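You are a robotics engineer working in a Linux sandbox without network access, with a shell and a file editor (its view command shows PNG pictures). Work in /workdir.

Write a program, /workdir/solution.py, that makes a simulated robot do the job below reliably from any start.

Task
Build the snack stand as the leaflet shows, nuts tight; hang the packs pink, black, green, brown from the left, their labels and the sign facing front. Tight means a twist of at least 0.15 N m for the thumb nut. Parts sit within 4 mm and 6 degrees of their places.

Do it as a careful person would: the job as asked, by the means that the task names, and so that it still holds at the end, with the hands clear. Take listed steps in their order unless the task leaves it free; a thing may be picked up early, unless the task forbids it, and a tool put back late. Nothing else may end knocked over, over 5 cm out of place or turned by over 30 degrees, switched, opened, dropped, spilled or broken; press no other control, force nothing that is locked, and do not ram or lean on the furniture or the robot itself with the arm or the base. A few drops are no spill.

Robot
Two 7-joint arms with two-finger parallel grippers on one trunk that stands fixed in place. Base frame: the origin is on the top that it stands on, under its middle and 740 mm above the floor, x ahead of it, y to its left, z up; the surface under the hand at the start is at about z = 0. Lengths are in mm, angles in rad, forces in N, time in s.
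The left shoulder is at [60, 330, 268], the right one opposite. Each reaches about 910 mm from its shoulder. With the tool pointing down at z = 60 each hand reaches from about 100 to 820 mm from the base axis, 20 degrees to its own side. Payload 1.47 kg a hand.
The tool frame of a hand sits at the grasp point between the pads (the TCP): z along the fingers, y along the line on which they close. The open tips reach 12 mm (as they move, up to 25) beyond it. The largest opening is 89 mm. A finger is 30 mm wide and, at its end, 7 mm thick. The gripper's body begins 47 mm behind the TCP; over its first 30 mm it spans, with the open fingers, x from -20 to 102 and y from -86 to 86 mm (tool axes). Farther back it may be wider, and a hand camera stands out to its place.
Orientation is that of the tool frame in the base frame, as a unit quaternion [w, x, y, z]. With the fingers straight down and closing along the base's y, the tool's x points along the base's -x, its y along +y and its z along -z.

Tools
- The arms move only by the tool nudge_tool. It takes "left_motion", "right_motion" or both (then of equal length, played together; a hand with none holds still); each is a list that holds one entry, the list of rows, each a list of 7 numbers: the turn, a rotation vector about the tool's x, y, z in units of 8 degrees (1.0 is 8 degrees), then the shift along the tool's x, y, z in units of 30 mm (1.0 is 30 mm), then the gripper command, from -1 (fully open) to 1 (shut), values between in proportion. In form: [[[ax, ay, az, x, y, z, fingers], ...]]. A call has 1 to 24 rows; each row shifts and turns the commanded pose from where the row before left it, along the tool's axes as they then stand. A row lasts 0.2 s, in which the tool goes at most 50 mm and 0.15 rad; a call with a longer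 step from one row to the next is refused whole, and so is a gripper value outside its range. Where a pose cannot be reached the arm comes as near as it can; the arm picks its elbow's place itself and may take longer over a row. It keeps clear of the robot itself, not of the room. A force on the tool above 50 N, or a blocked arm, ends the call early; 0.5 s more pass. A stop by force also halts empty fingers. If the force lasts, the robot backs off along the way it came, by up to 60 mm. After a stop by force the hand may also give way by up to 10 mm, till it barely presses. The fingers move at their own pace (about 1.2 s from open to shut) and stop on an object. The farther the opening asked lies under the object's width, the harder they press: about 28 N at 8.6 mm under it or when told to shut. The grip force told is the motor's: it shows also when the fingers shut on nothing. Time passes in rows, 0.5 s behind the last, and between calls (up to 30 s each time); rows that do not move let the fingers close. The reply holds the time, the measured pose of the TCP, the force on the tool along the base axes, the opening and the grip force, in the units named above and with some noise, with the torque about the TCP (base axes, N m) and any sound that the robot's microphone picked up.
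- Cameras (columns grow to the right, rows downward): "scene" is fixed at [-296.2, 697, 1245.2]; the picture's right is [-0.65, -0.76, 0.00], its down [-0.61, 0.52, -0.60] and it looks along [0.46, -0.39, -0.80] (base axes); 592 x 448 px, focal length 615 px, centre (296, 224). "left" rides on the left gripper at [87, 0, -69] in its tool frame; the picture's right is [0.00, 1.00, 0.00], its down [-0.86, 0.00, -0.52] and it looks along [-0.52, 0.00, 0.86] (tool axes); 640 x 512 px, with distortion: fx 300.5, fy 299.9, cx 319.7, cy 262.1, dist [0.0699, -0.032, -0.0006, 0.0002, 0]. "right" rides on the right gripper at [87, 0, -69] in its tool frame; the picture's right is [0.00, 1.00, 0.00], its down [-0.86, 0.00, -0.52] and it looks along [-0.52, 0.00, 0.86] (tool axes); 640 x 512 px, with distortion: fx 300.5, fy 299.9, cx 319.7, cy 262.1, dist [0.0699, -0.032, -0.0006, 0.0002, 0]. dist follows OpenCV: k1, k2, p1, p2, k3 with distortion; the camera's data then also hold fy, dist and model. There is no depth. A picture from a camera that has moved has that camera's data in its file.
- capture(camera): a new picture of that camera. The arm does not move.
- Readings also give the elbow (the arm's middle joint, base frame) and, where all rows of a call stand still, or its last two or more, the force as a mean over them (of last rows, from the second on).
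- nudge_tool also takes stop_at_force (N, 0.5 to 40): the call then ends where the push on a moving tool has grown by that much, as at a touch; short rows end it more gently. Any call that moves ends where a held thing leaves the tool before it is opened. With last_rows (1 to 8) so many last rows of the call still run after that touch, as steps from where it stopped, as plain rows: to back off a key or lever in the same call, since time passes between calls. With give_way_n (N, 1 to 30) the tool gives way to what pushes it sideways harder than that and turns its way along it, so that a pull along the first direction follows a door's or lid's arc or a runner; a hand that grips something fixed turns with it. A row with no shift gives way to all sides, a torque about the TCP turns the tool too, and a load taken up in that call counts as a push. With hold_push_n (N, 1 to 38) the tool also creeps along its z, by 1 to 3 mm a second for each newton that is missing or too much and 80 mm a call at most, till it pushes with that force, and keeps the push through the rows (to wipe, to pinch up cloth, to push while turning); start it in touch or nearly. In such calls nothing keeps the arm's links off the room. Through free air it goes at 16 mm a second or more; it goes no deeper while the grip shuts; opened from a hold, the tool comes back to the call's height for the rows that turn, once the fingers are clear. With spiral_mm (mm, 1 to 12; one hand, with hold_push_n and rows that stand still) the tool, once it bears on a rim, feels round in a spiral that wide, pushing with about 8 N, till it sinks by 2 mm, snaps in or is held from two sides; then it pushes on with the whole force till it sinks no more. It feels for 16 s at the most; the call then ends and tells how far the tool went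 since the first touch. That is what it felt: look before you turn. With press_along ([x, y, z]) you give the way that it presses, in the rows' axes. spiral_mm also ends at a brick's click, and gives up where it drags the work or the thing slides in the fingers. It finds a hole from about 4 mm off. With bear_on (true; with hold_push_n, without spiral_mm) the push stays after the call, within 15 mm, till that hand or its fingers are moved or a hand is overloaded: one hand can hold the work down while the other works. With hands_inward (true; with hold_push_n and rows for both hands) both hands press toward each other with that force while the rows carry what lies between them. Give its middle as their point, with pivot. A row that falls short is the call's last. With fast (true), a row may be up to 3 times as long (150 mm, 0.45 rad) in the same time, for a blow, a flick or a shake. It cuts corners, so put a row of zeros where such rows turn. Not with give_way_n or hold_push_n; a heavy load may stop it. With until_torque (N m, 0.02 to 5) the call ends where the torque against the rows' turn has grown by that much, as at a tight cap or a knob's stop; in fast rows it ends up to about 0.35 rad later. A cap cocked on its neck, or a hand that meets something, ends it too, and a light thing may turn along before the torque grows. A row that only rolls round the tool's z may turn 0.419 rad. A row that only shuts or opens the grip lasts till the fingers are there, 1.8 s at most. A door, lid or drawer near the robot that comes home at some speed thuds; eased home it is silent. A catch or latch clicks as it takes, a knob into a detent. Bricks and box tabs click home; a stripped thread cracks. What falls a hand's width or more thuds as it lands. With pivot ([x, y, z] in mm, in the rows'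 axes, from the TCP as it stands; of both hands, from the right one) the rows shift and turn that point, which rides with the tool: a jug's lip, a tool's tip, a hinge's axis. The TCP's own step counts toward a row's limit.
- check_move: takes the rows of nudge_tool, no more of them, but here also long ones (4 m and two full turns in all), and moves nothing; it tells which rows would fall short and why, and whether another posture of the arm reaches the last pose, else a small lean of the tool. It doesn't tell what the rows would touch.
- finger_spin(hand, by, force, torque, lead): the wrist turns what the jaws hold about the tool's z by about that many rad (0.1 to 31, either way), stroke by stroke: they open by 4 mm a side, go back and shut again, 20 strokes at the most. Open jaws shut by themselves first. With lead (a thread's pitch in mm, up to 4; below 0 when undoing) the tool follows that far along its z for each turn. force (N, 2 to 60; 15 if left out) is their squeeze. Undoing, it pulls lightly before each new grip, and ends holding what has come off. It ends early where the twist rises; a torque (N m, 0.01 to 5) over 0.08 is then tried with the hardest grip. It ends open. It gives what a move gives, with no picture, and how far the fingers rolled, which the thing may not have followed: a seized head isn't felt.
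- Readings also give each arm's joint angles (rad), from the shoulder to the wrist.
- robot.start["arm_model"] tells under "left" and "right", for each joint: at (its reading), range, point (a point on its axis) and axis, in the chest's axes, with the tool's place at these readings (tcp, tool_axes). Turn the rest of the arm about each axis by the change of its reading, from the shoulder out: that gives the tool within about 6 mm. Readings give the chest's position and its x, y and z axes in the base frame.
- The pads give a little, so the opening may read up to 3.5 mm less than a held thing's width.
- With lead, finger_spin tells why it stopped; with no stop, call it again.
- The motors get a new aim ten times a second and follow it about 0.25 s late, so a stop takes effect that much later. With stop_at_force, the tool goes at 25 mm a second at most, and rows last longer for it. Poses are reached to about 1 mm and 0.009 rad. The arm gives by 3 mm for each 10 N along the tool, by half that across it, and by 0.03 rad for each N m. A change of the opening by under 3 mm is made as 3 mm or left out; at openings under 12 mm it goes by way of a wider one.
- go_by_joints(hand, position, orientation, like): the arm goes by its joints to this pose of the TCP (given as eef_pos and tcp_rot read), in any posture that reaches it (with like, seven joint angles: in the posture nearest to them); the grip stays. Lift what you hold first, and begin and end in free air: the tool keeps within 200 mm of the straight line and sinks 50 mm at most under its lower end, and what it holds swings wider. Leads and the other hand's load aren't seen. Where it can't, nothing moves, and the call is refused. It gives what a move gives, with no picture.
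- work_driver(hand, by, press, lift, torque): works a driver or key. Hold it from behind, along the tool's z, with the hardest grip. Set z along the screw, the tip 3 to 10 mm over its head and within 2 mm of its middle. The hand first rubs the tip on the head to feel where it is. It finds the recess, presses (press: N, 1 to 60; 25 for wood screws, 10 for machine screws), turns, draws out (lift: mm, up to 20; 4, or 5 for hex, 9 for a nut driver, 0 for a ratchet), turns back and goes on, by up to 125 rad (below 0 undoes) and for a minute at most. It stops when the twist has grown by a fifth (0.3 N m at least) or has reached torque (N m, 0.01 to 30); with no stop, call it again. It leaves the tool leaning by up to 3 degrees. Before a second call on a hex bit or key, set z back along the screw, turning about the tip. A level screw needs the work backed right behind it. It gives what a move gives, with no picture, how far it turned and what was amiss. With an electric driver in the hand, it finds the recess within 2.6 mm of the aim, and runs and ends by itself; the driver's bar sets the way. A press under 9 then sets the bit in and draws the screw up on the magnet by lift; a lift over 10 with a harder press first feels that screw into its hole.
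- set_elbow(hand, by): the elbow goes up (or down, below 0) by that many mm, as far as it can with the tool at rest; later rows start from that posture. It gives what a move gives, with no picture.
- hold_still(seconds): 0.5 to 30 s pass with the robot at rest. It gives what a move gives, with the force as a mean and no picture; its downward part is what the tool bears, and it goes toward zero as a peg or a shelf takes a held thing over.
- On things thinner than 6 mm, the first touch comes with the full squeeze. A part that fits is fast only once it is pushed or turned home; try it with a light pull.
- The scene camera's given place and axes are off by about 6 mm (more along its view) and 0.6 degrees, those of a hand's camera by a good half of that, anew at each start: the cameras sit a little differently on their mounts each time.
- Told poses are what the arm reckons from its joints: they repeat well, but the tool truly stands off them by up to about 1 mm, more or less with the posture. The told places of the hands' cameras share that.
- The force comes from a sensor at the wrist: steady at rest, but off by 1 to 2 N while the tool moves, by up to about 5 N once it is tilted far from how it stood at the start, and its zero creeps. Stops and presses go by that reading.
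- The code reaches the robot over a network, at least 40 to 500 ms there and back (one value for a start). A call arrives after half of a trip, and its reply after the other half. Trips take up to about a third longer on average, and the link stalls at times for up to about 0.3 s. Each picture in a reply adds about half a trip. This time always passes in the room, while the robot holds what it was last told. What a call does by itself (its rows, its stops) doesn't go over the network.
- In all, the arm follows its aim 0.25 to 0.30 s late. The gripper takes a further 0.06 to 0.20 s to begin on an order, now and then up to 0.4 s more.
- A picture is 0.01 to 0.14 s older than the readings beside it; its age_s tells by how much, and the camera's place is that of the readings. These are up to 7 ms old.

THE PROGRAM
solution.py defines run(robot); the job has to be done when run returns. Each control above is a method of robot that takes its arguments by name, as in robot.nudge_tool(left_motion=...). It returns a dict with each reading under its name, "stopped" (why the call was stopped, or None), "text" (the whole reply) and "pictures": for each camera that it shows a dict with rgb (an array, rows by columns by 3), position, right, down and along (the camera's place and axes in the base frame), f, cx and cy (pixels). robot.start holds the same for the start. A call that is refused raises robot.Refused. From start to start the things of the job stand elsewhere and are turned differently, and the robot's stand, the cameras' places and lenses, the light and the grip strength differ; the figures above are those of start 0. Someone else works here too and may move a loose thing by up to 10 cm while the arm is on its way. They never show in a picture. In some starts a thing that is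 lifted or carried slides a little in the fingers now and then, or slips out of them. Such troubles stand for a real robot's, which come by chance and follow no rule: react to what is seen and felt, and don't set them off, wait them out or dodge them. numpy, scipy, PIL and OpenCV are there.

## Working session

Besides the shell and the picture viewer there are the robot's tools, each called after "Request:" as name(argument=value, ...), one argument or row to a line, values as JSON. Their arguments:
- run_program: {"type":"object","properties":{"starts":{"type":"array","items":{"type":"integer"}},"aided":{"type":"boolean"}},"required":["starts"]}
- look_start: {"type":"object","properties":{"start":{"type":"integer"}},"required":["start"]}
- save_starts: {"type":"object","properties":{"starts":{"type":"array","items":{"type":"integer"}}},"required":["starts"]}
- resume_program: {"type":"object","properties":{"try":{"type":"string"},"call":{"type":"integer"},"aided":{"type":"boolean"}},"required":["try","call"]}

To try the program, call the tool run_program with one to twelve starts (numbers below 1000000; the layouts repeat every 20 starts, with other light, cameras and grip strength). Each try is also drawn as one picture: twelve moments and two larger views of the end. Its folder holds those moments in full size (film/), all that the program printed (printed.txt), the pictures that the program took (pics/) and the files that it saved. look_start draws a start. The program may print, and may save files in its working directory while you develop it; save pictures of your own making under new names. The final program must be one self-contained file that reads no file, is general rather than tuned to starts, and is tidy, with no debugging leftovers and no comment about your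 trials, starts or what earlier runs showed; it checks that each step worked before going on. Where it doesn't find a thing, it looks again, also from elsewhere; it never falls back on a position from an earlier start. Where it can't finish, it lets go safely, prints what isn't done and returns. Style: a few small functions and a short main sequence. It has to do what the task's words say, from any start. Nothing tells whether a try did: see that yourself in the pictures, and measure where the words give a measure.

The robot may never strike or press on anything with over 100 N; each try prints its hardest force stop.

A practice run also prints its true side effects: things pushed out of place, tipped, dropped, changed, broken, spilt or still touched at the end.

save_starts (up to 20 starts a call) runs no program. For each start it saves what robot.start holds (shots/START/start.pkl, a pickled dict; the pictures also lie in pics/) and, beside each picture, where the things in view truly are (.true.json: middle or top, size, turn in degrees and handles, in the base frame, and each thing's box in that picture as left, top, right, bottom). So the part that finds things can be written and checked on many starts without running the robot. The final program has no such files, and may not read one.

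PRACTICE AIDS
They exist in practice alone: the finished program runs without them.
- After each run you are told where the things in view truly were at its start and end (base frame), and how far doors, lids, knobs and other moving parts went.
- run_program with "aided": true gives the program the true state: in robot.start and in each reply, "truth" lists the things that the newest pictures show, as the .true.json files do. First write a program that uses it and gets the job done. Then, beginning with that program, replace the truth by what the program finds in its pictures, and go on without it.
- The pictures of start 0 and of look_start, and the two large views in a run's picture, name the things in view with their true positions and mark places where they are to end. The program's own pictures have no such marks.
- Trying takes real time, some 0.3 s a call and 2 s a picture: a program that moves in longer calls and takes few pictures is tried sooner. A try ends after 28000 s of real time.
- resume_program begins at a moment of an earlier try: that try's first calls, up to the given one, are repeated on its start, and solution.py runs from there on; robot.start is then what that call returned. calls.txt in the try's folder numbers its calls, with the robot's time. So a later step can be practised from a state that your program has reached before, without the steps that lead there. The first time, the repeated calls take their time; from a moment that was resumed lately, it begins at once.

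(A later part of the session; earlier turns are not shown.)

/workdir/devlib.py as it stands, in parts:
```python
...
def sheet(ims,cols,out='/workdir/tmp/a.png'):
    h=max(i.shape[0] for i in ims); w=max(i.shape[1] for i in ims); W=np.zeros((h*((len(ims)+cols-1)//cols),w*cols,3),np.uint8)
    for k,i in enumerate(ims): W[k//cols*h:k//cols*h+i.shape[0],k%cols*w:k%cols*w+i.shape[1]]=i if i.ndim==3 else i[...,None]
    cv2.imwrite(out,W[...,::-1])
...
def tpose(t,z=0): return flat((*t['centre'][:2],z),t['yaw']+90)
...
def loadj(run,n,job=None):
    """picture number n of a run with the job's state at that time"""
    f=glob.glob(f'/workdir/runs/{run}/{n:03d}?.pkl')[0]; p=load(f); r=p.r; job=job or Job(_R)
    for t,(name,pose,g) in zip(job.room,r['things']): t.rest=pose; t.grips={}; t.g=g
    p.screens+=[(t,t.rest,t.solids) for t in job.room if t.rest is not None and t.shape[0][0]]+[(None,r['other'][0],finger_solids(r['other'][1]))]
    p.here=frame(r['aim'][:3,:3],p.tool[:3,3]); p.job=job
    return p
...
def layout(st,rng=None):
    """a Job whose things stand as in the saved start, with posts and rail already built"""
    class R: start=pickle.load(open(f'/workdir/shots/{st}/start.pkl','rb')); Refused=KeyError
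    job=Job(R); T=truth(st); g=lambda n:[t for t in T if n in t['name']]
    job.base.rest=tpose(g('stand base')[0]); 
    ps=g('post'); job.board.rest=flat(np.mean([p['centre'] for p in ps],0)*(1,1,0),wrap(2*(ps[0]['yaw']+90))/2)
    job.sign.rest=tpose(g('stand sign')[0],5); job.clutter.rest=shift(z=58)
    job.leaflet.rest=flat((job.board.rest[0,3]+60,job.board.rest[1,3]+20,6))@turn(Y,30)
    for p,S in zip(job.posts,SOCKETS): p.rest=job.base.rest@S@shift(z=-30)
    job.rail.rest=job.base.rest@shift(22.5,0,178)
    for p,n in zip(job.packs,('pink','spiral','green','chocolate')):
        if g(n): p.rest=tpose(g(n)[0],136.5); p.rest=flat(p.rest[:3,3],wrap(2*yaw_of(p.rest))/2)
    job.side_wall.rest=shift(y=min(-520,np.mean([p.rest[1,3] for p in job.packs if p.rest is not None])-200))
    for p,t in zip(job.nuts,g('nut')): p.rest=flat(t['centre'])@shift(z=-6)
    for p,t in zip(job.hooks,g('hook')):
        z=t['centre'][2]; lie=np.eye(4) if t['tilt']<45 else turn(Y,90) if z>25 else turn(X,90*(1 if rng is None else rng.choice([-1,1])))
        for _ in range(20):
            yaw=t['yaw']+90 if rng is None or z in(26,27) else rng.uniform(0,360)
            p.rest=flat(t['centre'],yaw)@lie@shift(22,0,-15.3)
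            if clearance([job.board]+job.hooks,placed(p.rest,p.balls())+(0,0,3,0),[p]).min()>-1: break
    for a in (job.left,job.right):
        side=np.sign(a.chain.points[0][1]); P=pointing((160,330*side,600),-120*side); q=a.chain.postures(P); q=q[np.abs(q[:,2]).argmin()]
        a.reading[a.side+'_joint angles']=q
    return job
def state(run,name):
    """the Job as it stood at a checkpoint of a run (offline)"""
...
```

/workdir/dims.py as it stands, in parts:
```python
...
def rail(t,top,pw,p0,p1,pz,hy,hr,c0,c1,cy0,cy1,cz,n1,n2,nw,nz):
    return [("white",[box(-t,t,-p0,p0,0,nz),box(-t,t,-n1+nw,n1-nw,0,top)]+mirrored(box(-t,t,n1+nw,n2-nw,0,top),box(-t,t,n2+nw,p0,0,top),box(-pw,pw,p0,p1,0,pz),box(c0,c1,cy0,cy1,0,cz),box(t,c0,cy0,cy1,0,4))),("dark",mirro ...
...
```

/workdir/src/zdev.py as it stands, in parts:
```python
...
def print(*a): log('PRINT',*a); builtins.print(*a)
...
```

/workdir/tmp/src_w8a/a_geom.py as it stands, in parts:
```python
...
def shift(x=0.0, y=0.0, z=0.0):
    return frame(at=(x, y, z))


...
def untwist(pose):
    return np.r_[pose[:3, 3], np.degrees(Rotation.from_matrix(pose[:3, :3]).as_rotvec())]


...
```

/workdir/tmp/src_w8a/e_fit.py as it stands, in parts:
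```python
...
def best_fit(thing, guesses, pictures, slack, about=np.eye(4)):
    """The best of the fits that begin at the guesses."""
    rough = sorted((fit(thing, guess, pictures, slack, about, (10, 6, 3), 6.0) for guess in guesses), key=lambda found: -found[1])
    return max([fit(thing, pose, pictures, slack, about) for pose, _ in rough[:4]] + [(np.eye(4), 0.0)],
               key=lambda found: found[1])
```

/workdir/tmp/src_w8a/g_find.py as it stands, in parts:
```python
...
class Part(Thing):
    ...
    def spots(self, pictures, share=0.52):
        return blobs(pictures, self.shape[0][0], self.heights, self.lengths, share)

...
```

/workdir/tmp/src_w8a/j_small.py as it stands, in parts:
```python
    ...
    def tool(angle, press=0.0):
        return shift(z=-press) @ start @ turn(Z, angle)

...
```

```bash
cd /workdir && for s in 161 171; do sed -n '/step 15/,$p' runs/033_start$s/log.txt | grep -B22 -m1 "PRINT" | cut -c1-200; done; cat > tmp/sg1.py <<'EOF'
from devlib import *
import re
ims=[]
for run in ('033_start161','033_start171','033_start162'):
    L=open(f'/workdir/runs/{run}/log.txt').read(); L=L[L.index('step 15'):]; L=L[L.index('* home'):]
    ns=[int(n) for n in re.findall(r'#(\d+) picture',L)[:2]]
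    for n in ns:
        p=loadj(run,n); print(run,n,[(t['name'],t['centre'],t.get('tilt')) for t in p.r['truth'] if t['name'] in('stand sign','notched rail')])
        ims.append(cv2.resize(p.rgb[::-1,::-1],None,fx=1,fy=1))
sheet(ims,2)
EOF
./py tmp/sg1.py
```

```text
  #575 l nudge2 t1521.8 p[270.6  26.7 312.8] y-88.7 z[-0.004 -0.035] w3.6/22 F[ 0.4 -1.2 -0.7] M[ 0.12 -0.07  0.1 ]    
  #575 r nudge2 t1521.8 p[ 274.6 -162.5  319. ] y91.3 z[ 0.003 -0.037] w3.6/22 F[-0.4  2.8  1.5] M[-0.1   0.06  0.03]    
  #576 l nudge17 t1526.5 p[270.5  26.6 297. ] y-88.7 z[-0.004 -0.035] w3.6/22 F[ 0.5  0.3 -0.6] M[ 0.08 -0.05  0.09]  {'stop_at_force': 3.5} stopped in row 17 (left hand): the force on the tool change
  #576 r nudge17 t1526.5 p[ 274.4 -162.8  303. ] y91.3 z[ 0.005 -0.035] w3.6/22 F[-0.5  1.1  1.2] M[-0.07  0.04  0.06]  {'stop_at_force': 3.5} stopped in row 17 (left hand): the force on the tool chan
    * enter -0.76
  #577 l nudge1 t1527.7 p[270.4  28.  297.3] y-88.9 z[-0.005 -0.037] w3.6/23 F[ 0.3  0.5 -0.4] M[ 0.05 -0.03  0.07]    
  #577 r nudge1 t1527.7 p[ 274.2 -161.2  304. ] y91.3 z[ 0.003 -0.037] w3.6/22 F[-0.1  0.9  0.7] M[-0.14  0.04  0.04]    
  #578 l nudge11 t1530.9 p[270.7  28.1 286.2] y-88.8 z[-0.007 -0.035] w3.6/22 F[0.5 0.5 0. ] M[ 0.04 -0.02  0.07]  {'stop_at_force': 3.5}  
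  #578 r nudge11 t1530.9 p[ 274.8 -161.1  292.6] y91.3 z[ 0.003 -0.037] w3.6/23 F[0.  1.1 0.7] M[-0.15  0.08  0.04]  {'stop_at_force': 3.5}  
    * enter -2.5
  #579 l nudge4 t1532.7 p[270.4  25.2 286.2] y-88.5 z[-0.003 -0.009] w3.6/22 F[-0.1  1.4  0.1] M[-0.13 -0.05  0.05]  {'stop_at_force': 8}  
  #579 r nudge4 t1532.7 p[ 274.8 -163.9  287.5] y91.5 z[ 0.003 -0.008] w3.6/22 F[-0.3  0.8  0.9] M[-0.08 -0.02  0.03]  {'stop_at_force': 8}  
  #580 l nudge11 t1535.9 p[271.5  25.4 282.4] y-88.5 z[ 0.003 -0.006] w3.6/22 F[0.  0.8 1.4] M[-0.03 -0.03  0.02]  {'stop_at_force': 8} stopped in row 11 (left hand): the force on the tool changed by 
  #580 r nudge11 t1535.9 p[ 275.7 -164.1  282.7] y91.5 z[ 0.007 -0.004] w3.6/23 F[0.4 0.9 1.4] M[-0.14  0.02  0.  ]  {'stop_at_force': 8} stopped in row 11 (left hand): the force on the tool changed b
    * home 1.52
  #581 l nudge1 t1537.5 p[270.2  25.1 282.4] y-88.5 z[-0.01  -0.007] w19.9/0 F[0.1 0.6 0.4] M[-0.06  0.02  0.05]    
  #581 r nudge1 t1537.5 p[ 274.4 -164.2  283. ] y91.5 z[ 0.003 -0.008] w19.9/0 F[0.1 0.9 0.3] M[-0.11 -0.01  0.  ]    
  #582 l nudge5 t1539.5 p[270.   25.1 342.3] y-88.5 z[-0.01  -0.007] w19.9/0 F[-0.4  0.7  0.4] M[-0.08 -0.06  0.05]    
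  #582 r nudge5 t1539.5 p[ 274.8 -164.6  342.7] y91.3 z[ 0.003 -0.008] w19.9/0 F[0.  0.8 0.6] M[-0.09 -0.02  0.01]    
  #583 picture 583l
  #584 picture 584r
    * sign check [280.  -69.7 182.3] y1.3 z[-0.123 -0.002] 0.6 [ 7.791 -0.977 -2.95  -0.068 -7.056  0.11 ]
PRINT sign: the sign doesn't sit as it should
  #537 l nudge2 t1340.0 p[265.   23.6 310.4] y-91.4 z[-0.009 -0.054] w3.5/26 F[ 0.7  2.3 -0.3] M[ 0.16 -0.16  0.2 ]    
  #537 r nudge2 t1340.0 p[ 261.  -163.2  320.8] y88.9 z[ 0.001 -0.055] w3.5/26 F[-0.9 -3.6  1.1] M[0.18 0.12 0.02]    
  #538 l nudge15 t1343.7 p[265.3  24.4 295.9] y-91.4 z[-0.012 -0.054] w3.5/25 F[ 0.6  3.8 -0.4] M[ 0.12 -0.18  0.18]  {'stop_at_force': 3.5}  
  #538 r nudge15 t1343.7 p[ 261.1 -162.4  306.4] y88.9 z[ 0.001 -0.055] w3.5/25 F[-1.1 -5.   1.7] M[0.15 0.07 0.03]  {'stop_at_force': 3.5}  
    * enter -1.88
  #539 l nudge1 t1344.7 p[265.3  26.3 297.7] y-91.4 z[-0.012 -0.056] w3.5/26 F[ 0.6  2.8 -0.3] M[ 0.11 -0.15  0.17]    
  #539 r nudge1 t1344.7 p[ 260.9 -160.5  308. ] y88.9 z[ 0.001 -0.055] w3.5/26 F[-0.9 -4.1  1.1] M[0.16 0.06 0.01]    
  #540 l nudge11 t1347.0 p[265.7  26.7 292. ] y-91.5 z[-0.009 -0.054] w3.5/25 F[ 0.5  0.1 -0.2] M[ 0.15 -0.13  0.17]  {'stop_at_force': 3.5} stopped in row 8 (right hand): the force on the tool change
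  #540 r nudge11 t1347.0 p[ 261.2 -160.1  302.5] y88.9 z[ 0.001 -0.055] w3.5/25 F[-0.6 -1.5  0.8] M[ 0.07  0.09 -0.02]  {'stop_at_force': 3.5} stopped in row 8 (right hand): the force on the tool chan
    * enter 3.28
  #541 l nudge6 t1349.0 p[266.   24.2 286.9] y-91.3 z[-0.009 -0.028] w3.5/25 F[0.9 2.4 0.8] M[ 0.09 -0.11  0.1 ]  {'stop_at_force': 8}  
  #541 r nudge6 t1349.0 p[ 261.7 -162.9  292.4] y88.9 z[ 0.004 -0.027] w3.5/25 F[-0.7 -3.6  0.1] M[0.02 0.09 0.01]  {'stop_at_force': 8}  
  #542 l nudge11 t1352.1 p[266.2  23.5 282.2] y-91.5 z[-0.006 -0.02 ] w3.5/25 F[0.4 0.9 0.9] M[ 0.17 -0.13  0.05]  {'stop_at_force': 8} stopped in row 11 (left hand): the force on the tool changed by 
  #542 r nudge11 t1352.1 p[ 261.5 -163.5  285.5] y88.7 z[ 0.008 -0.017] w3.5/25 F[-0.3 -4.8  2. ] M[0.16 0.08 0.  ]  {'stop_at_force': 8} stopped in row 11 (left hand): the force on the tool changed b
    * home 1.33
  #543 l nudge1 t1353.8 p[266.   23.3 282. ] y-91.5 z[-0.007 -0.018] w19.9/0 F[ 0.  -0.2  0.3] M[ 0.04 -0.01  0.  ]    
  #543 r nudge1 t1353.8 p[ 261.5 -163.6  285.5] y88.7 z[ 0.008 -0.017] w19.9/0 F[ 0.1 -0.9  1. ] M[0.16 0.   0.  ]    
  #544 l nudge5 t1355.6 p[265.1  23.8 342.2] y-91.5 z[-0.006 -0.02 ] w19.9/0 F[-0.3 -0.6  0.2] M[ 0.08 -0.06  0.  ]    
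  #544 r nudge5 t1355.6 p[ 261.7 -163.   345.6] y88.7 z[ 0.007 -0.027] w19.9/0 F[ 0.6 -1.   0.9] M[ 0.15  0.07 -0.01]    
  #545 picture 545l
  #546 picture 546r
    * sign check [271.3 -71.3 184.5] y-1.3 z[-0.042  0.001] 0.8 [ 8.375 -0.68  -0.992  0.026 -2.401  0.064]
PRINT sign: the sign doesn't sit as it should
033_start161 583 [('notched rail', [259.0, -69.0, 193.0], 1), ('stand sign', [271.0, -69.0, 231.0], 2)]
033_start161 584 [('notched rail', [259.0, -69.0, 193.0], 1), ('stand sign', [271.0, -69.0, 231.0], 2)]
033_start171 545 [('notched rail', [249.0, -70.0, 193.0], 0), ('stand sign', [266.0, -70.0, 231.0], 4)]
033_start171 546 [('notched rail', [249.0, -70.0, 193.0], 0), ('stand sign', [266.0, -70.0, 231.0], 4)]
033_start162 569 [('notched rail', [309.0, -132.0, 193.0], 0), ('stand sign', [326.0, -132.0, 231.0], 3)]
033_start162 570 [('notched rail', [309.0, -132.0, 193.0], 0), ('stand sign', [326.0, -132.0, 231.0], 3)]
```

View /workdir/tmp/a.png

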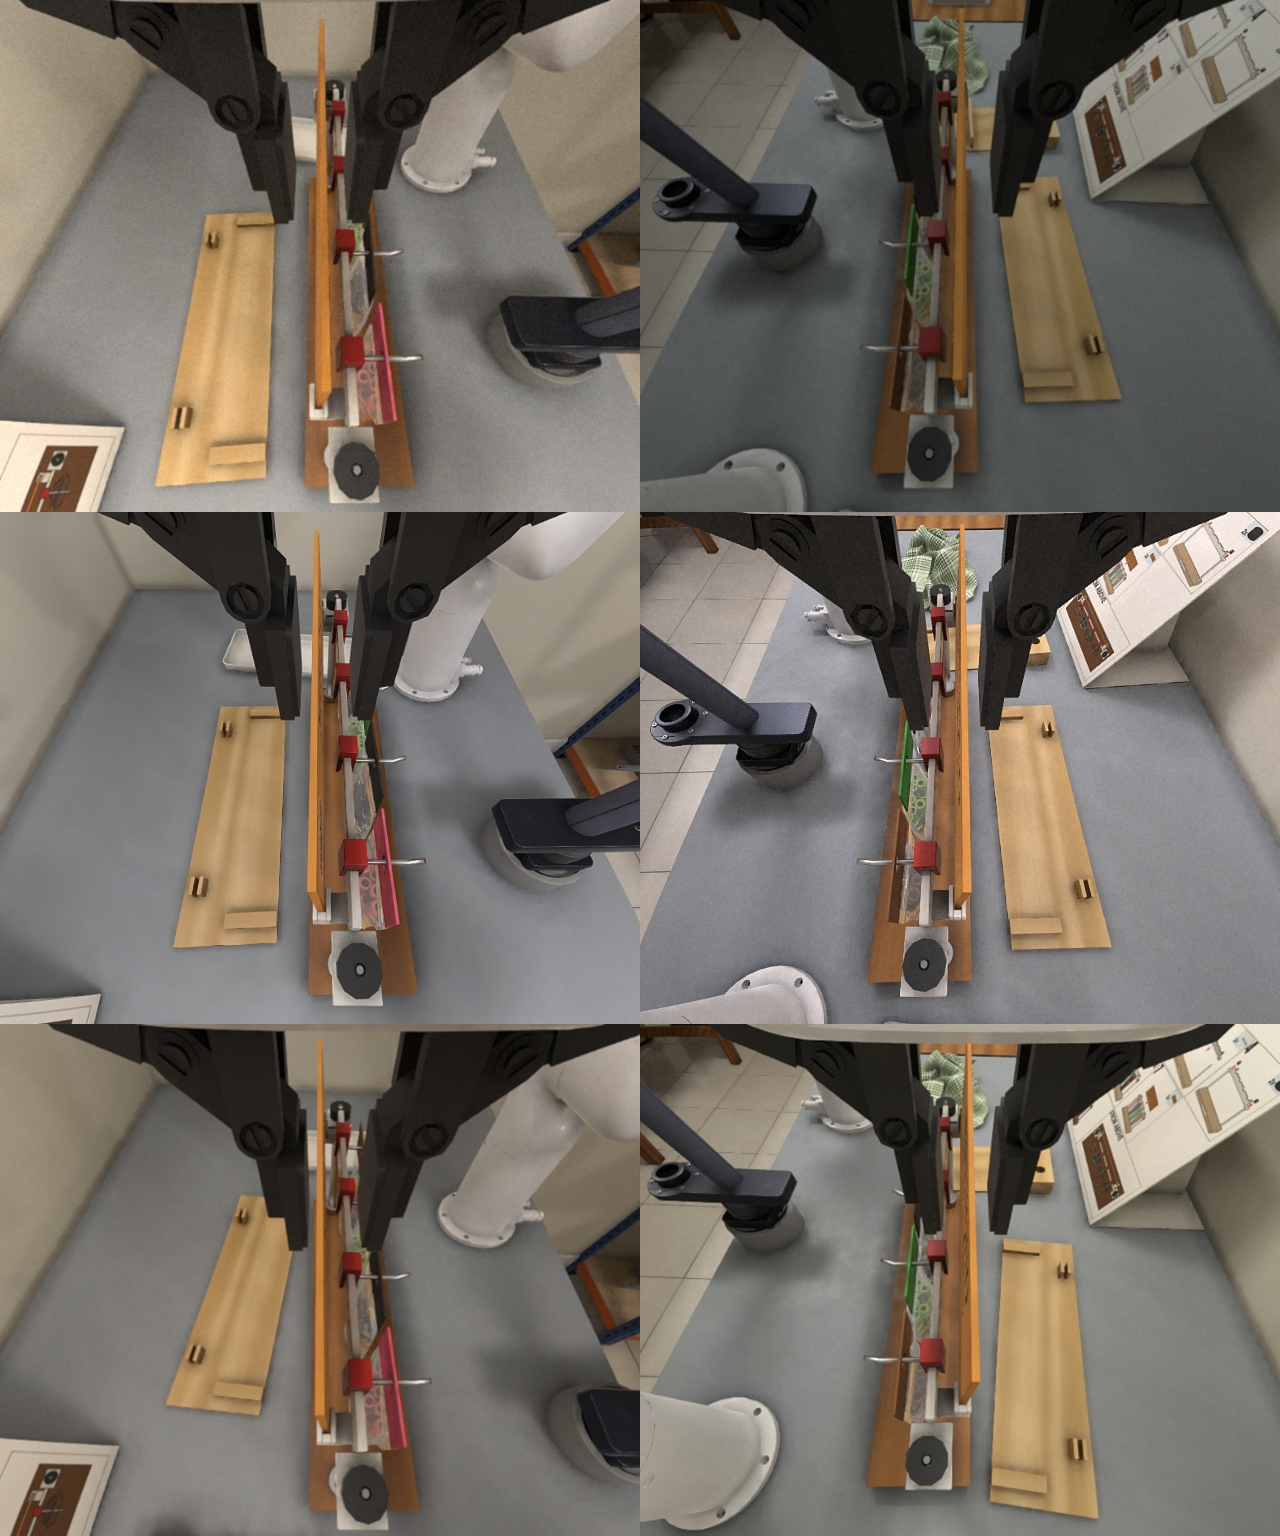

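```bash
cd /workdir && grep -h -E "\* (rail spot|base spot|sign spot|leaflet spot|parts board spot)" runs/033_start169/log.txt | head -12 | cut -c1-150; for s in 160 161 162 166 167 168 170 171 173 174 177; do grep -h -m1 "rail spot" runs/033_start$s/log.txt | cut -c1-150; done; W=200 ./lg 033_start169 "step 2" 62 | grep -v " go_by"
```

```text
    * base spot 2 [244.1 -25.2   0. ] y-0.9 z[-0. -0.] 0.92
    * parts board spot 2 [438.1 306.6   0. ] y-5.9 z[-0. -0.] 0.7
    * rail spot 0 [0. 0. 0.] y0.0 z[0. 0.] 0.0
    * rail spot 2 [366.4  -5.7  14. ] y-178.3 z[-0. -0.] 0.79
    * sign spot 1 [431.3  -3.8   5. ] y1.7 z[-0.031 -0.001] 0.74
    * leaflet spot 16 [482.5 339.8   8.2] y0.1 z[ 0.51  -0.002] 0.86
    * base spot 2 [245.3 -21.9   0. ] y-1.8 z[-0. -0.] 0.86
    * parts board spot 2 [438.1 306.5   0. ] y-5.9 z[ 0. -0.] 0.75
    * sign spot 1 [431.4  -2.9   5. ] y1.6 z[-0.042 -0.001] 0.73
    * leaflet spot 8 [482.  338.9   9.6] y-0.2 z[0.505 0.002] 0.9
    * base spot 2 [245.1 -22.4  -0. ] y-1.7 z[-0. -0.] 0.86
    * parts board spot 2 [440.5 306.    0. ] y-6.3 z[0. 0.] 0.78
    * rail spot 2 [387.5 -30.3  14. ] y-4.9 z[-0.  0.] 0.89
    * rail spot 2 [362.1 -54.3  14. ] y-177.9 z[-0.  0.] 0.88
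    * rail spot 2 [ 408.7 -183.9   14. ] y-4.5 z[-0.  0.] 0.84
    * rail spot 2 [355.8 -27.3  14. ] y0.1 z[-0. -0.] 0.9
    * rail spot 2 [368.3 -22.1  14. ] y0.6 z[-0.  0.] 0.85
    * rail spot 2 [ 359.  -115.3   14. ] y0.1 z[-0.  0.] 0.85
    * rail spot 2 [359.4   0.1  14. ] y-0.0 z[-0. -0.] 0.9
    * rail spot 2 [347.6 -79.9  14. ] y0.7 z[-0. -0.] 0.91
    * rail spot 2 [381.9 -13.1  14. ] y0.0 z[-0. -0.] 0.81
    * rail spot 2 [367.7 -31.8  14. ] y-1.9 z[-0. -0.] 0.81
    * rail spot 2 [406.6 -93.3  14. ] y176.2 z[-0.  0.] 0.9
-- step 2 set_rail
 #72 l nudge1 t167.8 p[263.2 -215.1 234.4] y-0.1 z[0.004 -0.004] w14.1/0 F[0. -0.2 0.2] M[0.02 0.01 0.] 
 #75 picture 075l
 * rail check [365.8 -6.5 14.3] y-178.3 z[-0.005 -0.] 0.69 [0.625 0.791 0.28 0.007 0.276 -0.052]
 #76 l nudge4 t173.3 p[368.8 -101.7 81.] y91.6 z[-0.001 0.001] w14.1/0 F[0. -0.3 0.2] M[0.03 0.01 0.02] saf6 
 #77 l nudge9 t175.8 p[369. -102.1 55.6] y91.6 z[-0.001 0.001] w14.1/0 F[0. -0.1 0.3] M[0.02 0. 0.02] saf6 
 #78 l nudge1 t177.2 p[368.7 -101.8 55.2] y91.6 z[0.004 -0.004] w5.9/27 F[-0.2 0.3 0.2] M[0.02 0. 0.04] 
 #79 l nudge8 t179.5 p[368.7 -102. 87.9] y91.6 z[0.006 0.] w5.9/27 F[0.1 -0.3 -1.2] M[-0.08 0.03 0.] 
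 #80 l nudge9 t182.1 p[368.1 -101.8 256.6] y91.6 z[0.006 0.] w5.9/28 F[-0.1 0. -1.] M[-0.11 -0.01 0.01] 
 #83 picture 083l
 * rail in hand [327.7 -26.4 241.9] y-1.2 z[0. 0.004] 0.57 [0.189 0.05 0.425 0.015 -0.223 0.309]
 * rail slid? [327.6 -26. 233.] y-1.2 z[0.003 -0.037] 0.59 [-1.154 0.142 5.447 0.236 2.114 0.323]
 #84 l nudge1 t192.8 p[329.8 68.9 283.7] y-90.6 z[0. 0.003] w5.9/28 F[0.2 -0.1 -0.8] M[0.11 0.03 0.01] 
 #85 r nudge1 t194.7 p[160.5 -330.1 599.8] y120.0 z[0.005 0.004] w13.7/0 F[0.2 0.5 0.] M[-0.06 0.04 0.01] 
 #87 picture 087r
 * rail check [328.2 -27.6 242.4] y-0.7 z[0.004 0.] 0.66 [-0.38 -1.518 0.367 -0.012 0.211 0.23]
 #88 r nudge4 t199.1 p[327.1 -122.7 308.6] y89.1 z[-0.001 -0.001] w13.7/0 F[-0.2 0.2 0.4] M[-0.02 -0.04 0.] saf6 
 #89 r nudge9 t201.6 p[326.8 -122.8 283.3] y89.1 z[-0.001 -0.001] w13.7/0 F[0. 0.2 -0.3] M[-0.02 0. 0.02] saf6 
 #90 r nudge1 t203.1 p[326.9 -122.8 283.4] y89.1 z[-0. -0.003] w5.9/28 F[0.4 0.3 -0.2] M[0. 0. 0.03] 
 #91 l nudge1 t204.0 p[329.7 68.8 283.7] y-90.8 z[0. 0.003] w5.9/27 F[-0.4 -0.1 -0.9] M[0.1 0.01 -0.05] 
 #91 r nudge1 t204.0 p[326.9 -122.8 283.4] y89.1 z[-0. -0.003] w5.9/27 F[0.3 0.4 -0.2] M[-0.02 -0.02 0.02] 
 #92 l nudge3 t205.3 p[299.8 68.5 253.6] y-90.6 z[0.001 0.001] w5.9/27 F[-0.3 0.2 -0.7] M[0.05 0.03 -0.05] 
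 #92 r nudge3 t205.3 p[297.3 -123. 253.5] y89.1 z[-0. -0.003] w5.9/28 F[0.3 0.1 0.5] M[0. -0.02 0.] 
 #93 picture 093l
 * rail in hand [298.4 -26.4 212.] y-0.9 z[0.001 -0.001] 0.57 [-0.129 -0.017 -0.063 0.036 0.065 -0.048]
 * rail slid? [298.3 -26. 203.5] y-0.9 z[0.003 -0.041] 0.6 [-1.472 0.051 4.658 0.176 2.358 -0.041]
 * post check [269.2 164.3 5.9] y0.0 z[-0.002 -0.001] 0.72 [0.172 0.441 0.007 -0.031 0.114 0.001]
 #94 picture 094r
 * rail in hand [298.6 -27.8 212.1] y-0.8 z[0.002 0.007] 0.65 [-0.523 -0.033 -0.459 0.091 0.416 0.147]
 * rail slid? [298.2 -28.9 198.] y-0.7 z[0.004 0.077] 0.66 [-2.597 0.131 7.167 0.045 4.4 0.044]
 * post check [263.2 -216. 6.] y-0.0 z[-0.002 -0.002] 0.67 [0.212 -0.2 0.01 0.025 0.05 -0.001]
 * rims [268.807 164.131 199.002] [262.339 -214.934 199.002] 379.12
 #95 l nudge2 t214.5 p[266.9 70. 251.8] y-90.9 z[0.001 -0.021] w5.9/28 F[-0.2 -0.9 -0.1] M[0. 0.06 -0.02] 
 #95 r nudge2 t214.5 p[263.8 -121.7 255.6] y89.0 z[-0.003 -0.023] w5.9/27 F[0.9 1. 0.1] M[-0.05 0.04 -0.01] 
 #96 l nudge18 t218.8 p[267. 69.4 233.8] y-90.8 z[0.001 -0.021] w5.9/28 F[-0.3 0.3 -0.4] M[-0.03 0.02 -0.04] saf3.5 
 #96 r nudge18 t218.8 p[263.9 -121.9 237.7] y89.0 z[-0.002 -0.024] w5.9/28 F[0.5 -0.3 0.6] M[0.05 0. 0.02] saf3.5 
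 * enter -1.98
 #97 l nudge1 t219.7 p[266.8 70.6 235.8] y-91.0 z[0.001 -0.021] w5.9/28 F[-0.6 -1. -0.4] M[-0.03 0.04 -0.08] 
 #97 r nudge1 t219.7 p[263.4 -120.4 239.8] y89.0 z[-0.002 -0.024] w5.9/27 F[1.2 1.2 -0.1] M[0.01 0.04 -0.02] 
 #98 l nudge11 t222.6 p[266.6 70. 224.5] y-91.0 z[0.001 -0.021] w5.9/28 F[-0.4 -0.2 -0.4] M[-0.06 0.04 -0.08] saf3.5 
 #98 r nudge11 t222.6 p[263.5 -121.3 228.6] y89.0 z[-0.002 -0.024] w5.9/28 F[0.6 0.6 0.4] M[0.02 -0.02 -0.01] saf3.5 
 * enter -2.26
 #99 l nudge4 t224.1 p[267. 69.5 224.] y-90.8 z[0. 0.003] w5.9/27 F[-1.3 0.6 -0.1] M[-0.08 0.08 -0.27] saf8 
 #99 r nudge4 t224.1 p[263.9 -121.7 223.4] y89.0 z[-0.001 -0.001] w5.9/28 F[1.7 -0.1 0.2] M[-0.07 -0.01 -0.01] saf8 
 #100 l nudge10 t226.9 p[267.1 69.2 219.2] y-90.6 z[0. 0.003] w5.9/28 F[-0.9 -0.2 0.5] M[-0.06 0.04 -0.21] saf8 stopped in row 10 (left hand): F
 #100 r nudge10 t226.9 p[264.5 -122.3 219.] y89.1 z[-0.001 -0.001] w5.9/28 F[1.1 0.1 0.9] M[0. 0.01 0.06] saf8 stopped in row 10 (left hand): F
 * home -0.34
 #101 l nudge1 t228.2 p[267.1 69.2 219.2] y-90.6 z[0. 0.003] w20.0/0 F[0. 0. 0.] M[-0.01 0.01 0.01] 
 #101 r nudge1 t228.2 p[262.9 -121.9 218.9] y89.1 z[-0.001 -0.001] w20.0/0 F[0.3 0.1 0.2] M[-0.01 0.03 0.02] 
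 #102 l nudge6 t230.2 p[267. 69.3 279.4] y-90.6 z[0. 0.003] w20.0/0 F[0. 0. -0.1] M[-0.01 0. 0.01] 
 #102 r nudge6 t230.2 p[263.2 -122.4 278.4] y89.1 z[-0. -0.003] w20.0/0 F[-0.2 -0.1 -0.2] M[0.01 -0.04 0.] 
 #103 picture 103l
 #104 picture 104r
 * rail check [265.4 -25.7 177.9] y-0.9 z[0. -0.001] 0.73 [-0.131 -0.649 -0.073 0.036 0.029 0.118]
== s3 after call 104 t230.2 cpu94
-- step 3 set_nut
```

```bash
cd /workdir && cat > tmp/rw.py <<'EOF'
from devlib import *
def surveyset(run):
    ns=sorted(int(os.path.basename(f)[:3]) for f in glob.glob(f'/workdir/runs/{run}/[0-9][0-9][0-9]?.pkl'))
    job=state(run,'s0'); P=[loadj(run,n) for n in ns[:8]]
    P=[p for p in P if p.opening>50][:6]
    for p in P: p.pose=p.tool@getattr(job,p.r['side']).mount
    return job,P
if __name__=='__main__':
  for run in sorted(os.path.basename(r) for r in glob.glob('/workdir/runs/03[23]_*')):
    job,P=surveyset(run); T=[t for p in P for t in p.r['truth'] if 'notched' in t['name']][0]
    true=tpose(T,14)@shift(-6); rail=Job(_R).rail if False else job.rail
    out=[]
    for way in BOTH_WAYS:
        pose,score=fit(rail,true@way,P,LEVEL); out.append(f"{score:.2f}")
    g=[s for s in rail.spots(P)]; g3=rail.spots(P,0.3)
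    res=[]
    for spot in (g or g3):
        for way in rail.ways:
            pose,sc=best_fit(rail,[spot@way],P,LEVEL); res.append(f"{sc:.2f}{untwist(inv(true)@pose)[[0,1,5]].round(1)}")
    print(run,out,len(g),len(g3),*res,flush=True)
EOF
OMP_NUM_THREADS=1 ./py tmp/rw.py
```

```text
Traceback (most recent call last):
  File "/workdir/tmp/rw.py", line 10, in <module>
    job,P=surveyset(run); T=[t for p in P for t in p.r['truth'] if 'notched' in t['name']][0]
          ~~~~~~~~~^^^^^
  File "/workdir/tmp/rw.py", line 4, in surveyset
    job=state(run,'s0'); P=[loadj(run,n) for n in ns[:8]]
  File "/workdir/devlib.py", line 72, in state
    s=pickle.load(open(glob.glob(f'/workdir/runs/{run}*')[-1]+f'/state_{name}.pkl','rb'))
                  ~~~~^^^^^^^^^^^^^^^^^^^^^^^^^^^^^^^^^^^^^^^^^^^^^^^^^^^^^^^^^^^^^^^^^^
FileNotFoundError: [Errno 2] No such file or directory: '/workdir/runs/032_start141/state_s0.pkl'
```

```bash
cd /workdir && sed -i "s|for run in sorted(os.path.basename(r) for r in glob.glob('/workdir/runs/03\[23\]_\*')):|for run in sorted(r.split('/')[-2] for r in glob.glob('/workdir/runs/03[23]_*/state_s0.pkl')):|" tmp/rw.py && OMP_NUM_THREADS=1 ./py tmp/rw.py
```

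```text
032_start142 ['0.88', '0.82'] 2 1 0.20[183.2 466.6  -4.1] 0.23[ 161.7  468.1 -178.1] 0.88[0.2 0.  0.5] 0.82[   0.2    0.1 -179.5]
032_start143 ['0.84', '0.78'] 1 1 0.84[0.4 0.4 0.5] 0.78[   0.4    0.4 -179.4]
032_start146 ['0.89', '0.81'] 1 1 0.89[-0.5  0.3  0. ] 0.81[  -0.5    0.4 -180. ]
032_start147 ['0.84', '0.78'] 1 1 0.84[-0.   0.6 -0.4] 0.78[ -0.    0.6 179.6]
032_start148 ['0.85', '0.80'] 1 1 0.08[167.4 386.5  10.2] 0.06[ 209.1  384.9 -179.2]
032_start149 ['0.87', '0.80'] 0 1 0.87[-0.1  0.1 -0.3] 0.80[ -0.1   0.  179.7]
032_start151 ['0.88', '0.80'] 1 1 0.88[-1.   2.2 -0.4] 0.80[ -1.    2.1 179.6]
032_start152 ['0.85', '0.79'] 3 1 0.30[156.3 253.3   7. ] 0.33[ 154.6  253.1 -172.2] 0.85[-0.6 -0.3  0.1] 0.79[  -0.6   -0.6 -179.9] 0.00[ -54.4 -648.5  -88. ] 0.00[ -59.9 -631.8   96.9]
032_start154 ['0.87', '0.80'] 1 1 0.87[0.4 0.3 0.2] 0.80[   0.4    0.2 -179.8]
033_start160 ['0.89', '0.82'] 1 1 0.89[0.4 0.2 0.1] 0.82[   0.4    0.2 -179.9]
033_start161 ['0.88', '0.77'] 1 1 0.77[  -0.1    0.5 -179.9] 0.88[-0.1  0.5  0.1]
033_start162 ['0.84', '0.79'] 1 1 0.84[ 0.8 -1.3  0.5] 0.79[   0.8   -1.4 -179.5]
033_start166 ['0.90', '0.82'] 1 1 0.90[-0.2  0.7  0.1] 0.82[  -0.2    0.6 -179.9]
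033_start167 ['0.85', '0.78'] 1 1 0.85[ 0.3 -0.  -0.4] 0.78[  0.3  -0.  179.6]
033_start168 ['0.85', '0.78'] 1 1 0.85[ 0.  -1.3  0.1] 0.78[  -0.    -1.4 -179.9]
033_start169 ['0.87', '0.79'] 0 1 0.59[ 0.6 22.6 -0.3] 0.79[  0.5   0.5 179.7]
033_start170 ['0.90', '0.83'] 1 1 0.90[-0.6  0.1 -0. ] 0.83[ -0.6   0.1 180. ]
033_start171 ['0.91', '0.84'] 1 1 0.91[-0.4  0.2 -0.3] 0.84[ -0.4   0.2 179.7]
033_start173 ['0.81', '0.75'] 1 1 0.81[-0.1 -0.1  0. ] 0.75[  -0.1   -0.  -180. ]
033_start174 ['0.81', '0.76'] 1 1 0.81[-0.2 -1.   0.1] 0.76[  -0.2   -1.  -179.9]
033_start177 ['0.90', '0.79'] 1 1 0.79[   0.3    0.9 -179.9] 0.90[0.3 0.9 0.2]
```

```bash
cd /workdir && W=200 ./lg 033_start169 "step 10" 230 | grep -v " go_by" | grep -v "picture" | grep -v "spot " | cut -c1-170 | head -120
```

```text
-- step 10 set_hook
 * round up hook [191. 332. -4.] [192. 329.9 11.2] y-97.6 z[-0.083 0.131] 0.42
 * round up hook [194. 311. 12.] [189.2 325.3 11.2] y-48.3 z[0.326 -0.945] 0.67
 #495 l nudge1 t1281.6 p[192.2 332. 149.8] y-155.1 z[-0.141 -0.064] w27.4/0 F[-0.2 0.6 0.5] M[-0.09 -0.02 0.05] 
PRINT hook: there is no room to grasp a hook
 #496 l nudge12 t1289.2 p[191.4 331.9 209.1] y-155.1 z[-0.141 -0.064] w27.4/0 F[-0.1 0.6 0.5] M[-0.08 -0.01 0.03] saf10 
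 #498 l nudge1 t1293.6 p[160.4 330. 599.9] y-120.2 z[0.001 -0.002] w88.8/0 F[-0.2 0.6 0.3] M[-0.11 -0.02 0.02] 
 #508 r nudge1 t1314.8 p[160.2 -330. 599.8] y119.9 z[0. -0.] w88.8/0 F[0.4 0.6 -0.2] M[-0.09 0.06 -0.02] 
 * round up hook [194. 312. 13.] [189.5 326.3 13.2] y171.2 z[0.308 -0.95] 0.69
 * round up hook [206. 290. 2.] [219.4 292.6 9.9] y-70.4 z[-0.85 -0.153] 0.29
 * round up hook [194. 311. 13.] [189.1 325.8 13.9] y120.6 z[0.318 -0.945] 0.72
 #536 l nudge1 t1382.3 p[207.2 290.1 155.7] y-155.0 z[-0.139 -0.066] w26.6/0 F[-0.3 0.6 0.4] M[-0.09 -0.04 0.04] 
PRINT hook: there is no room to grasp a hook
 #537 l nudge13 t1389.5 p[207.2 290.8 216.4] y-155.0 z[-0.139 -0.066] w26.6/0 F[-0.1 0.5 0.4] M[-0.07 0. 0.03] saf10 
 #539 l nudge1 t1394.1 p[160.3 329.8 600.2] y-120.0 z[0. 0.] w88.8/0 F[-0.2 0.4 0.3] M[-0.08 -0.02 0.01] 
 #547 r nudge1 t1412.9 p[159.7 -330.2 600.1] y120.2 z[0.004 -0.] w88.8/0 F[0.4 0.3 0.] M[-0.04 0.06 -0.01] 
 * round up hook [194. 312. 12.] [189.7 326.4 12.8] y175.9 z[0.312 -0.95] 0.69
 * round up hook [208. 292. 4.] [220.4 294.8 12.1] y-68.3 z[-0.839 -0.209] 0.27
 * round up hook [194. 311. 13.] [189.3 325.9 14.3] y120.6 z[0.313 -0.945] 0.69
 #575 l nudge1 t1478.3 p[208.1 291.8 158.1] y-154.9 z[-0.141 -0.066] w26.6/0 F[-0.1 0.3 0.5] M[-0.04 -0.01 0.03] 
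 * plan lying 0 16.6 [198.9 298.3 35.1] y-72.0 z[-0.127 0.323] [435.3 316.9 60.8] y113.6 z[0.104 -0.237]
 #576 l nudge1 t1480.3 p[208.1 291.8 158.2] y-154.9 z[-0.141 -0.066] w26.6/0 F[-0.2 0.1 0.5] M[-0.02 -0.03 0.03] 
 * hook check [189.2 324.6 14.3] y104.5 z[0.33 -0.939] 0.68 [-0.123 -0.494 1.276 -1.016 0.069 1.51]
 #580 l nudge8 t1486.8 p[199.2 296.7 60.5] y109.3 z[-0.109 0.329] w26.6/0 F[0.1 0. 0.6] M[-0.04 0.03 0.] saf6 
 #581 l nudge9 t1489.4 p[199.1 296.8 35.4] y109.3 z[-0.109 0.329] w26.6/0 F[0. 0.3 0.3] M[-0.04 0.03 0.01] saf6 
 #582 l nudge1 t1490.7 p[199.1 296.9 35.3] y109.3 z[-0.109 0.329] w16.6/28 F[0.1 0. 0.5] M[-0.03 0.04 0.01] 
 #583 l nudge7 t1492.8 p[198.7 296.9 59.1] y109.3 z[-0.111 0.327] w16.6/28 F[0.1 0.3 0.5] M[-0.07 0.04 0.01] 
 #584 l nudge2 t1493.9 p[198.7 296.5 114.8] y109.3 z[-0.109 0.329] w16.6/28 F[0. 0.3 0.4] M[-0.07 0.02 0.01] 
 * hook in hand [455.8 269. 79.3] y83.5 z[-0.394 0.919] 0.6 [0.893 -0.181 1.972 -0.543 1.164 0.568]
 * hook slid? [457.5 265.4 74.1] y105.4 z[-0.402 0.911] 0.65 [-3.915 -0.371 6.683 -0.803 5.378 0.017]
 #591 l nudge2 t1505.5 p[435.6 316.9 77.6] y-65.7 z[0.103 -0.253] w16.6/29 F[-0.2 0.1 0.4] M[-0.02 -0.01 0.04] 
 #592 l nudge17 t1508.8 p[435.6 316.4 67.] y-65.8 z[0.104 -0.252] w16.6/28 F[-0.1 0.4 0.5] M[-0.05 -0.03 0.04] saf2.5 stopped in row 13 (left hand): F
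 #593 l nudge1 t1510.0 p[435.5 316.3 67.] y-65.8 z[0.104 -0.252] w26.3/0 F[-0.2 0.1 0.4] M[-0.04 -0.01 0.04] 
 #594 l nudge5 t1511.9 p[435.5 317.1 127.3] y-65.7 z[0.102 -0.257] w26.3/0 F[0.1 0.3 0.2] M[-0.07 0.02 0.02] 
 * round up hook [440. 305. 38.] [446.8 290.9 37.5] y179.8 z[-0.417 0.909] 0.61
 #601 l nudge1 t1534.5 p[439.4 305.7 195.2] y-0.2 z[0.156 0.002] w26.3/0 F[0.2 0.1 0.3] M[-0.04 0.05 0.01] 
 * plan seat 0 16.6 [430.9 326.8 61.9] y-64.1 z[0.277 -0.643] [239.3 -151.8 219.8] y178.2 z[0.707 -0.021]
 #602 l nudge1 t1542.2 p[439.4 305.7 195.2] y-0.2 z[0.156 0.002] w26.3/0 F[-0.1 0.2 0.4] M[-0.06 0.02 0.01] 
 * hook check [446.8 290.5 37.6] y-170.5 z[-0.41 0.912] 0.53 [-0.07 0.146 -0.286 0.426 0.249 0.01]
 #606 l nudge5 t1548.2 p[431.2 326.5 87.2] y115.4 z[0.274 -0.646] w26.3/0 F[-0.5 0.1 0.7] M[0.03 -0.01 0.1] saf6 
 #607 l nudge9 t1550.7 p[431.2 326.6 61.6] y115.4 z[0.271 -0.647] w26.3/0 F[0. 0.2 0.4] M[0. 0.03 0.06] saf6 
 #608 l nudge1 t1552.3 p[431.2 326.7 61.7] y115.2 z[0.27 -0.647] w17.0/28 F[-0.1 0.1 0.7] M[0. 0.02 0.08] 
 #609 l nudge7 t1554.4 p[431.3 326.8 85.] y115.4 z[0.271 -0.647] w17.0/28 F[-0.1 0.1 0.4] M[0.02 0.02 0.08] 
 #610 l nudge2 t1555.5 p[431.3 326.6 114.7] y115.4 z[0.271 -0.647] w17.0/28 F[0. 0. 0.3] M[0.02 0.03 0.06] 
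 * hook in hand [289.6 -153. 223.6] y-1.7 z[-0.025 -0.008] 0.14 [1.145 0.118 0.69 -0.372 -1.401 0.244]
 * hook slid? [279.4 -154.4 220.1] y-4.8 z[0.115 0.002] 0.17 [4.576 0.214 -2.209 2.492 6.611 1.709]
 * rail check [269.2 -22.8 176.6] y-1.7 z[-0.029 -0.001] 0.54 [1.942 0.793 -1.064 0.031 -1.631 0.01]
 #615 l nudge2 t1563.2 p[240.1 -150.9 264.8] y-1.5 z[0.712 -0.025] w17.0/28 F[0.3 -0.1 0.2] M[-0.03 0.08 0.03] 
 #616 l nudge24 t1568.8 p[240.6 -151.6 226.1] y-1.5 z[0.712 -0.025] w17.0/28 F[0.2 0. 1.2] M[-0.04 0.08 0.04] saf3.5 stopped in row 24 (left hand): F
 * enter -1.16
 #617 l nudge1 t1569.7 p[240.6 -151.7 227.1] y-1.3 z[0.71 -0.024] w17.0/28 F[0.1 -0.1 0.2] M[-0.04 0.07 0.04] 
 #618 l nudge10 t1571.4 p[240.5 -151.7 226.2] y-1.5 z[0.712 -0.025] w17.0/28 F[0.4 -0.2 0.9] M[-0.02 0.09 0.05] saf3.5 stopped in row 5 (left hand): F
 * enter 6.94
 #619 l nudge1 t1572.5 p[240.5 -151.8 229.3] y-1.5 z[0.712 -0.025] w17.0/28 F[0.1 0.1 0.1] M[-0.07 0.07 0.] 
 #620 l nudge1 t1573.4 p[241.4 -152.3 229.1] y-1.5 z[0.71 -0.025] w17.0/28 F[0.3 0. 0.2] M[-0.05 0.08 0.01] 
 #621 l nudge12 t1575.4 p[241. -152.6 226.3] y-1.5 z[0.712 -0.025] w17.0/28 F[0. 0.1 0.8] M[-0.05 0.03 0.02] saf3.5 stopped in row 7 (left hand): F
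 * enter 7.04
 #622 l nudge1 t1576.3 p[241. -152.5 229.4] y-1.5 z[0.712 -0.025] w17.0/28 F[0.2 0.1 0.1] M[-0.06 0.08 0.01] 
 #623 l nudge1 t1577.2 p[241. -150.8 229.2] y-1.5 z[0.712 -0.025] w17.0/28 F[0.1 -0.1 0.2] M[-0.05 0.07 0.01] 
 #624 l nudge12 t1579.9 p[240.6 -151.1 223.2] y-1.5 z[0.712 -0.025] w17.0/28 F[0. 0.4 1.1] M[-0.08 0.06 0.] saf3.5 stopped in row 10 (left hand): F
 * enter 3.94
 #625 l nudge1 t1580.8 p[240.7 -151. 226.1] y-1.5 z[0.712 -0.025] w17.0/28 F[0.3 0.4 0.1] M[-0.09 0.08 -0.04] 
 #626 l nudge1 t1581.7 p[241.2 -151.8 226.] y-1.3 z[0.71 -0.018] w17.0/28 F[0.1 3.7 -0.3] M[0.02 0.1 0.11] 
 #627 l nudge10 t1583.6 p[241.6 -152.1 223.1] y-1.4 z[0.71 -0.022] w17.0/27 F[0. 2.2 0.7] M[0. 0.08 0.12] saf3.5 stopped in row 6 (left hand): F
 * enter 3.84
 #628 l nudge1 t1584.6 p[241.4 -152.6 225.] y-1.5 z[0.709 -0.018] w17.0/28 F[0.2 3.5 -1.2] M[0.03 0.1 0.11] 
 #629 l nudge1 t1585.5 p[240.8 -150. 227.9] y-1.4 z[0.711 -0.027] w17.0/28 F[0.5 -0.1 0.3] M[-0.04 0.1 0.02] 
 #630 l nudge10 t1587.1 p[240.3 -150.1 226.3] y-1.5 z[0.712 -0.025] w17.0/28 F[0.2 0. 0.9] M[-0.05 0.07 0.01] saf3.5 stopped in row 5 (left hand): F
 * enter 7.04
 #631 l nudge1 t1588.0 p[240.5 -149.9 229.4] y-1.5 z[0.71 -0.025] w17.0/28 F[0.1 0.1 0.] M[-0.06 0.05 0.] 
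 #632 l nudge1 t1588.9 p[240.2 -154.6 228.8] y-1.5 z[0.71 -0.025] w17.0/28 F[0.2 0.3 -0.1] M[-0.04 0.07 0.02] 
 #633 l nudge12 t1591.0 p[240.2 -154.6 226.2] y-1.5 z[0.712 -0.025] w17.0/28 F[0.4 0.3 0.7] M[-0.04 0.07 0.01] saf3.5 stopped in row 7 (left hand): F
 * enter 6.94
 #634 l nudge1 t1591.9 p[240.1 -154.6 229.] y-1.5 z[0.71 -0.025] w17.0/28 F[0.3 0.2 0.1] M[-0.05 0.09 0.01] 
 #635 l nudge1 t1592.8 p[241.4 -148.6 228.8] y-1.5 z[0.712 -0.025] w17.0/28 F[0. 0. 0.3] M[-0.05 0.08 0.02] 
 #636 l nudge12 t1594.8 p[240.7 -149.3 226.4] y-1.5 z[0.712 -0.025] w17.0/28 F[-0.2 -0.2 0.9] M[-0.03 0.05 0.03] saf3.5 stopped in row 6 (left hand): F
 * enter 7.14
 #637 l nudge1 t1595.7 p[240.6 -148.9 229.2] y-1.5 z[0.71 -0.025] w17.0/28 F[0.4 0.1 0.2] M[-0.07 0.11 0.] 
 #638 l nudge1 t1596.6 p[240.5 -154.9 229.1] y-1.5 z[0.712 -0.023] w17.0/28 F[0.1 2. 0.5] M[-0.02 0.07 0.03] 
 #639 l nudge13 t1598.7 p[240.3 -154.9 226.2] y-1.5 z[0.712 -0.023] w17.0/28 F[0.1 1.4 0.9] M[0.01 0.08 0.05] saf3.5 stopped in row 7 (left hand): F
 * enter 6.95
 #640 l nudge1 t1599.6 p[240.7 -154.8 228.8] y-1.5 z[0.71 -0.025] w17.0/28 F[0.3 1. -0.6] M[-0.01 0.07 0.04] 
 #641 l nudge1 t1600.5 p[241. -147.5 229.3] y-1.4 z[0.712 -0.027] w17.0/28 F[0.2 -0.1 0.3] M[-0.04 0.07 0.03] 
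 #642 l nudge12 t1602.4 p[240.6 -148. 226.6] y-1.5 z[0.712 -0.025] w17.0/27 F[0.2 -0.1 1.1] M[-0.07 0.11 0.] saf3.5 stopped in row 6 (left hand): F
 * enter 7.33
 #643 l nudge1 t1603.3 p[240.9 -147.6 229.4] y-1.3 z[0.71 -0.024] w17.0/28 F[0.1 0. 0.2] M[-0.05 0.08 0.02] 
PRINT hook: the hook doesn't go in
 #644 l nudge12 t1606.4 p[242. -147.4 274.8] y-1.3 z[0.71 -0.024] w17.0/28 F[0.4 -0.2 0.1] M[-0.03 0.06 0.04] saf12 
 * hook in hand [447.7 290.8 97.] y147.0 z[-0.416 0.909] 0.32 [0.257 -0.062 -0.415 0.698 -0.818 0.131]
 * hook slid? [448.1 291. 96.9] y64.8 z[-0.406 0.914] 0.33 [-0.048 -0.156 -0.376 1.492 -0.556 1.884]
 #649 l nudge1 t1614.0 p[430.7 328.4 121.5] y116.1 z[0.285 -0.673] w17.0/28 F[-0.4 0.1 0.4] M[0.01 -0.02 0.11] 
 #650 l nudge1 t1614.9 p[430.6 328. 121.5] y116.1 z[0.285 -0.673] w17.0/28 F[-0.2 0.1 0.3] M[0.01 0. 0.09] 
 #651 l nudge23 t1620.5 p[430.7 328.5 61.7] y116.1 z[0.285 -0.673] w17.0/28 F[-0.1 0. 0.8] M[0.04 0.01 0.09] saf3.5 stopped in row 23 (left hand): F
 * enter 0.68
 #652 l nudge3 t1622.0 p[430.5 329.1 61.5] y116.3 z[0.286 -0.672] w17.0/28 F[-0.2 0.3 0.8] M[0. 0.01 0.08] saf3 stopped in row 3 (left hand): F
 #653 l nudge1 t1623.3 p[430.5 328.9 61.4] y116.1 z[0.285 -0.673] w26.6/0 F[-0.2 0.1 0.6] M[0.03 0.02 0.09] 
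 #654 l nudge6 t1625.2 p[430.2 329.3 121.4] y116.3 z[0.285 -0.672] w26.6/0 F[-0.3 0. 0.4] M[0.02 -0.01 0.1] 
 #656 l nudge1 t1631.5 p[159.9 330. 599.9] y-119.7 z[-0.002 -0.001] w88.8/0 F[0.2 0.1 0.3] M[-0.03 0.04 0.01] 
```

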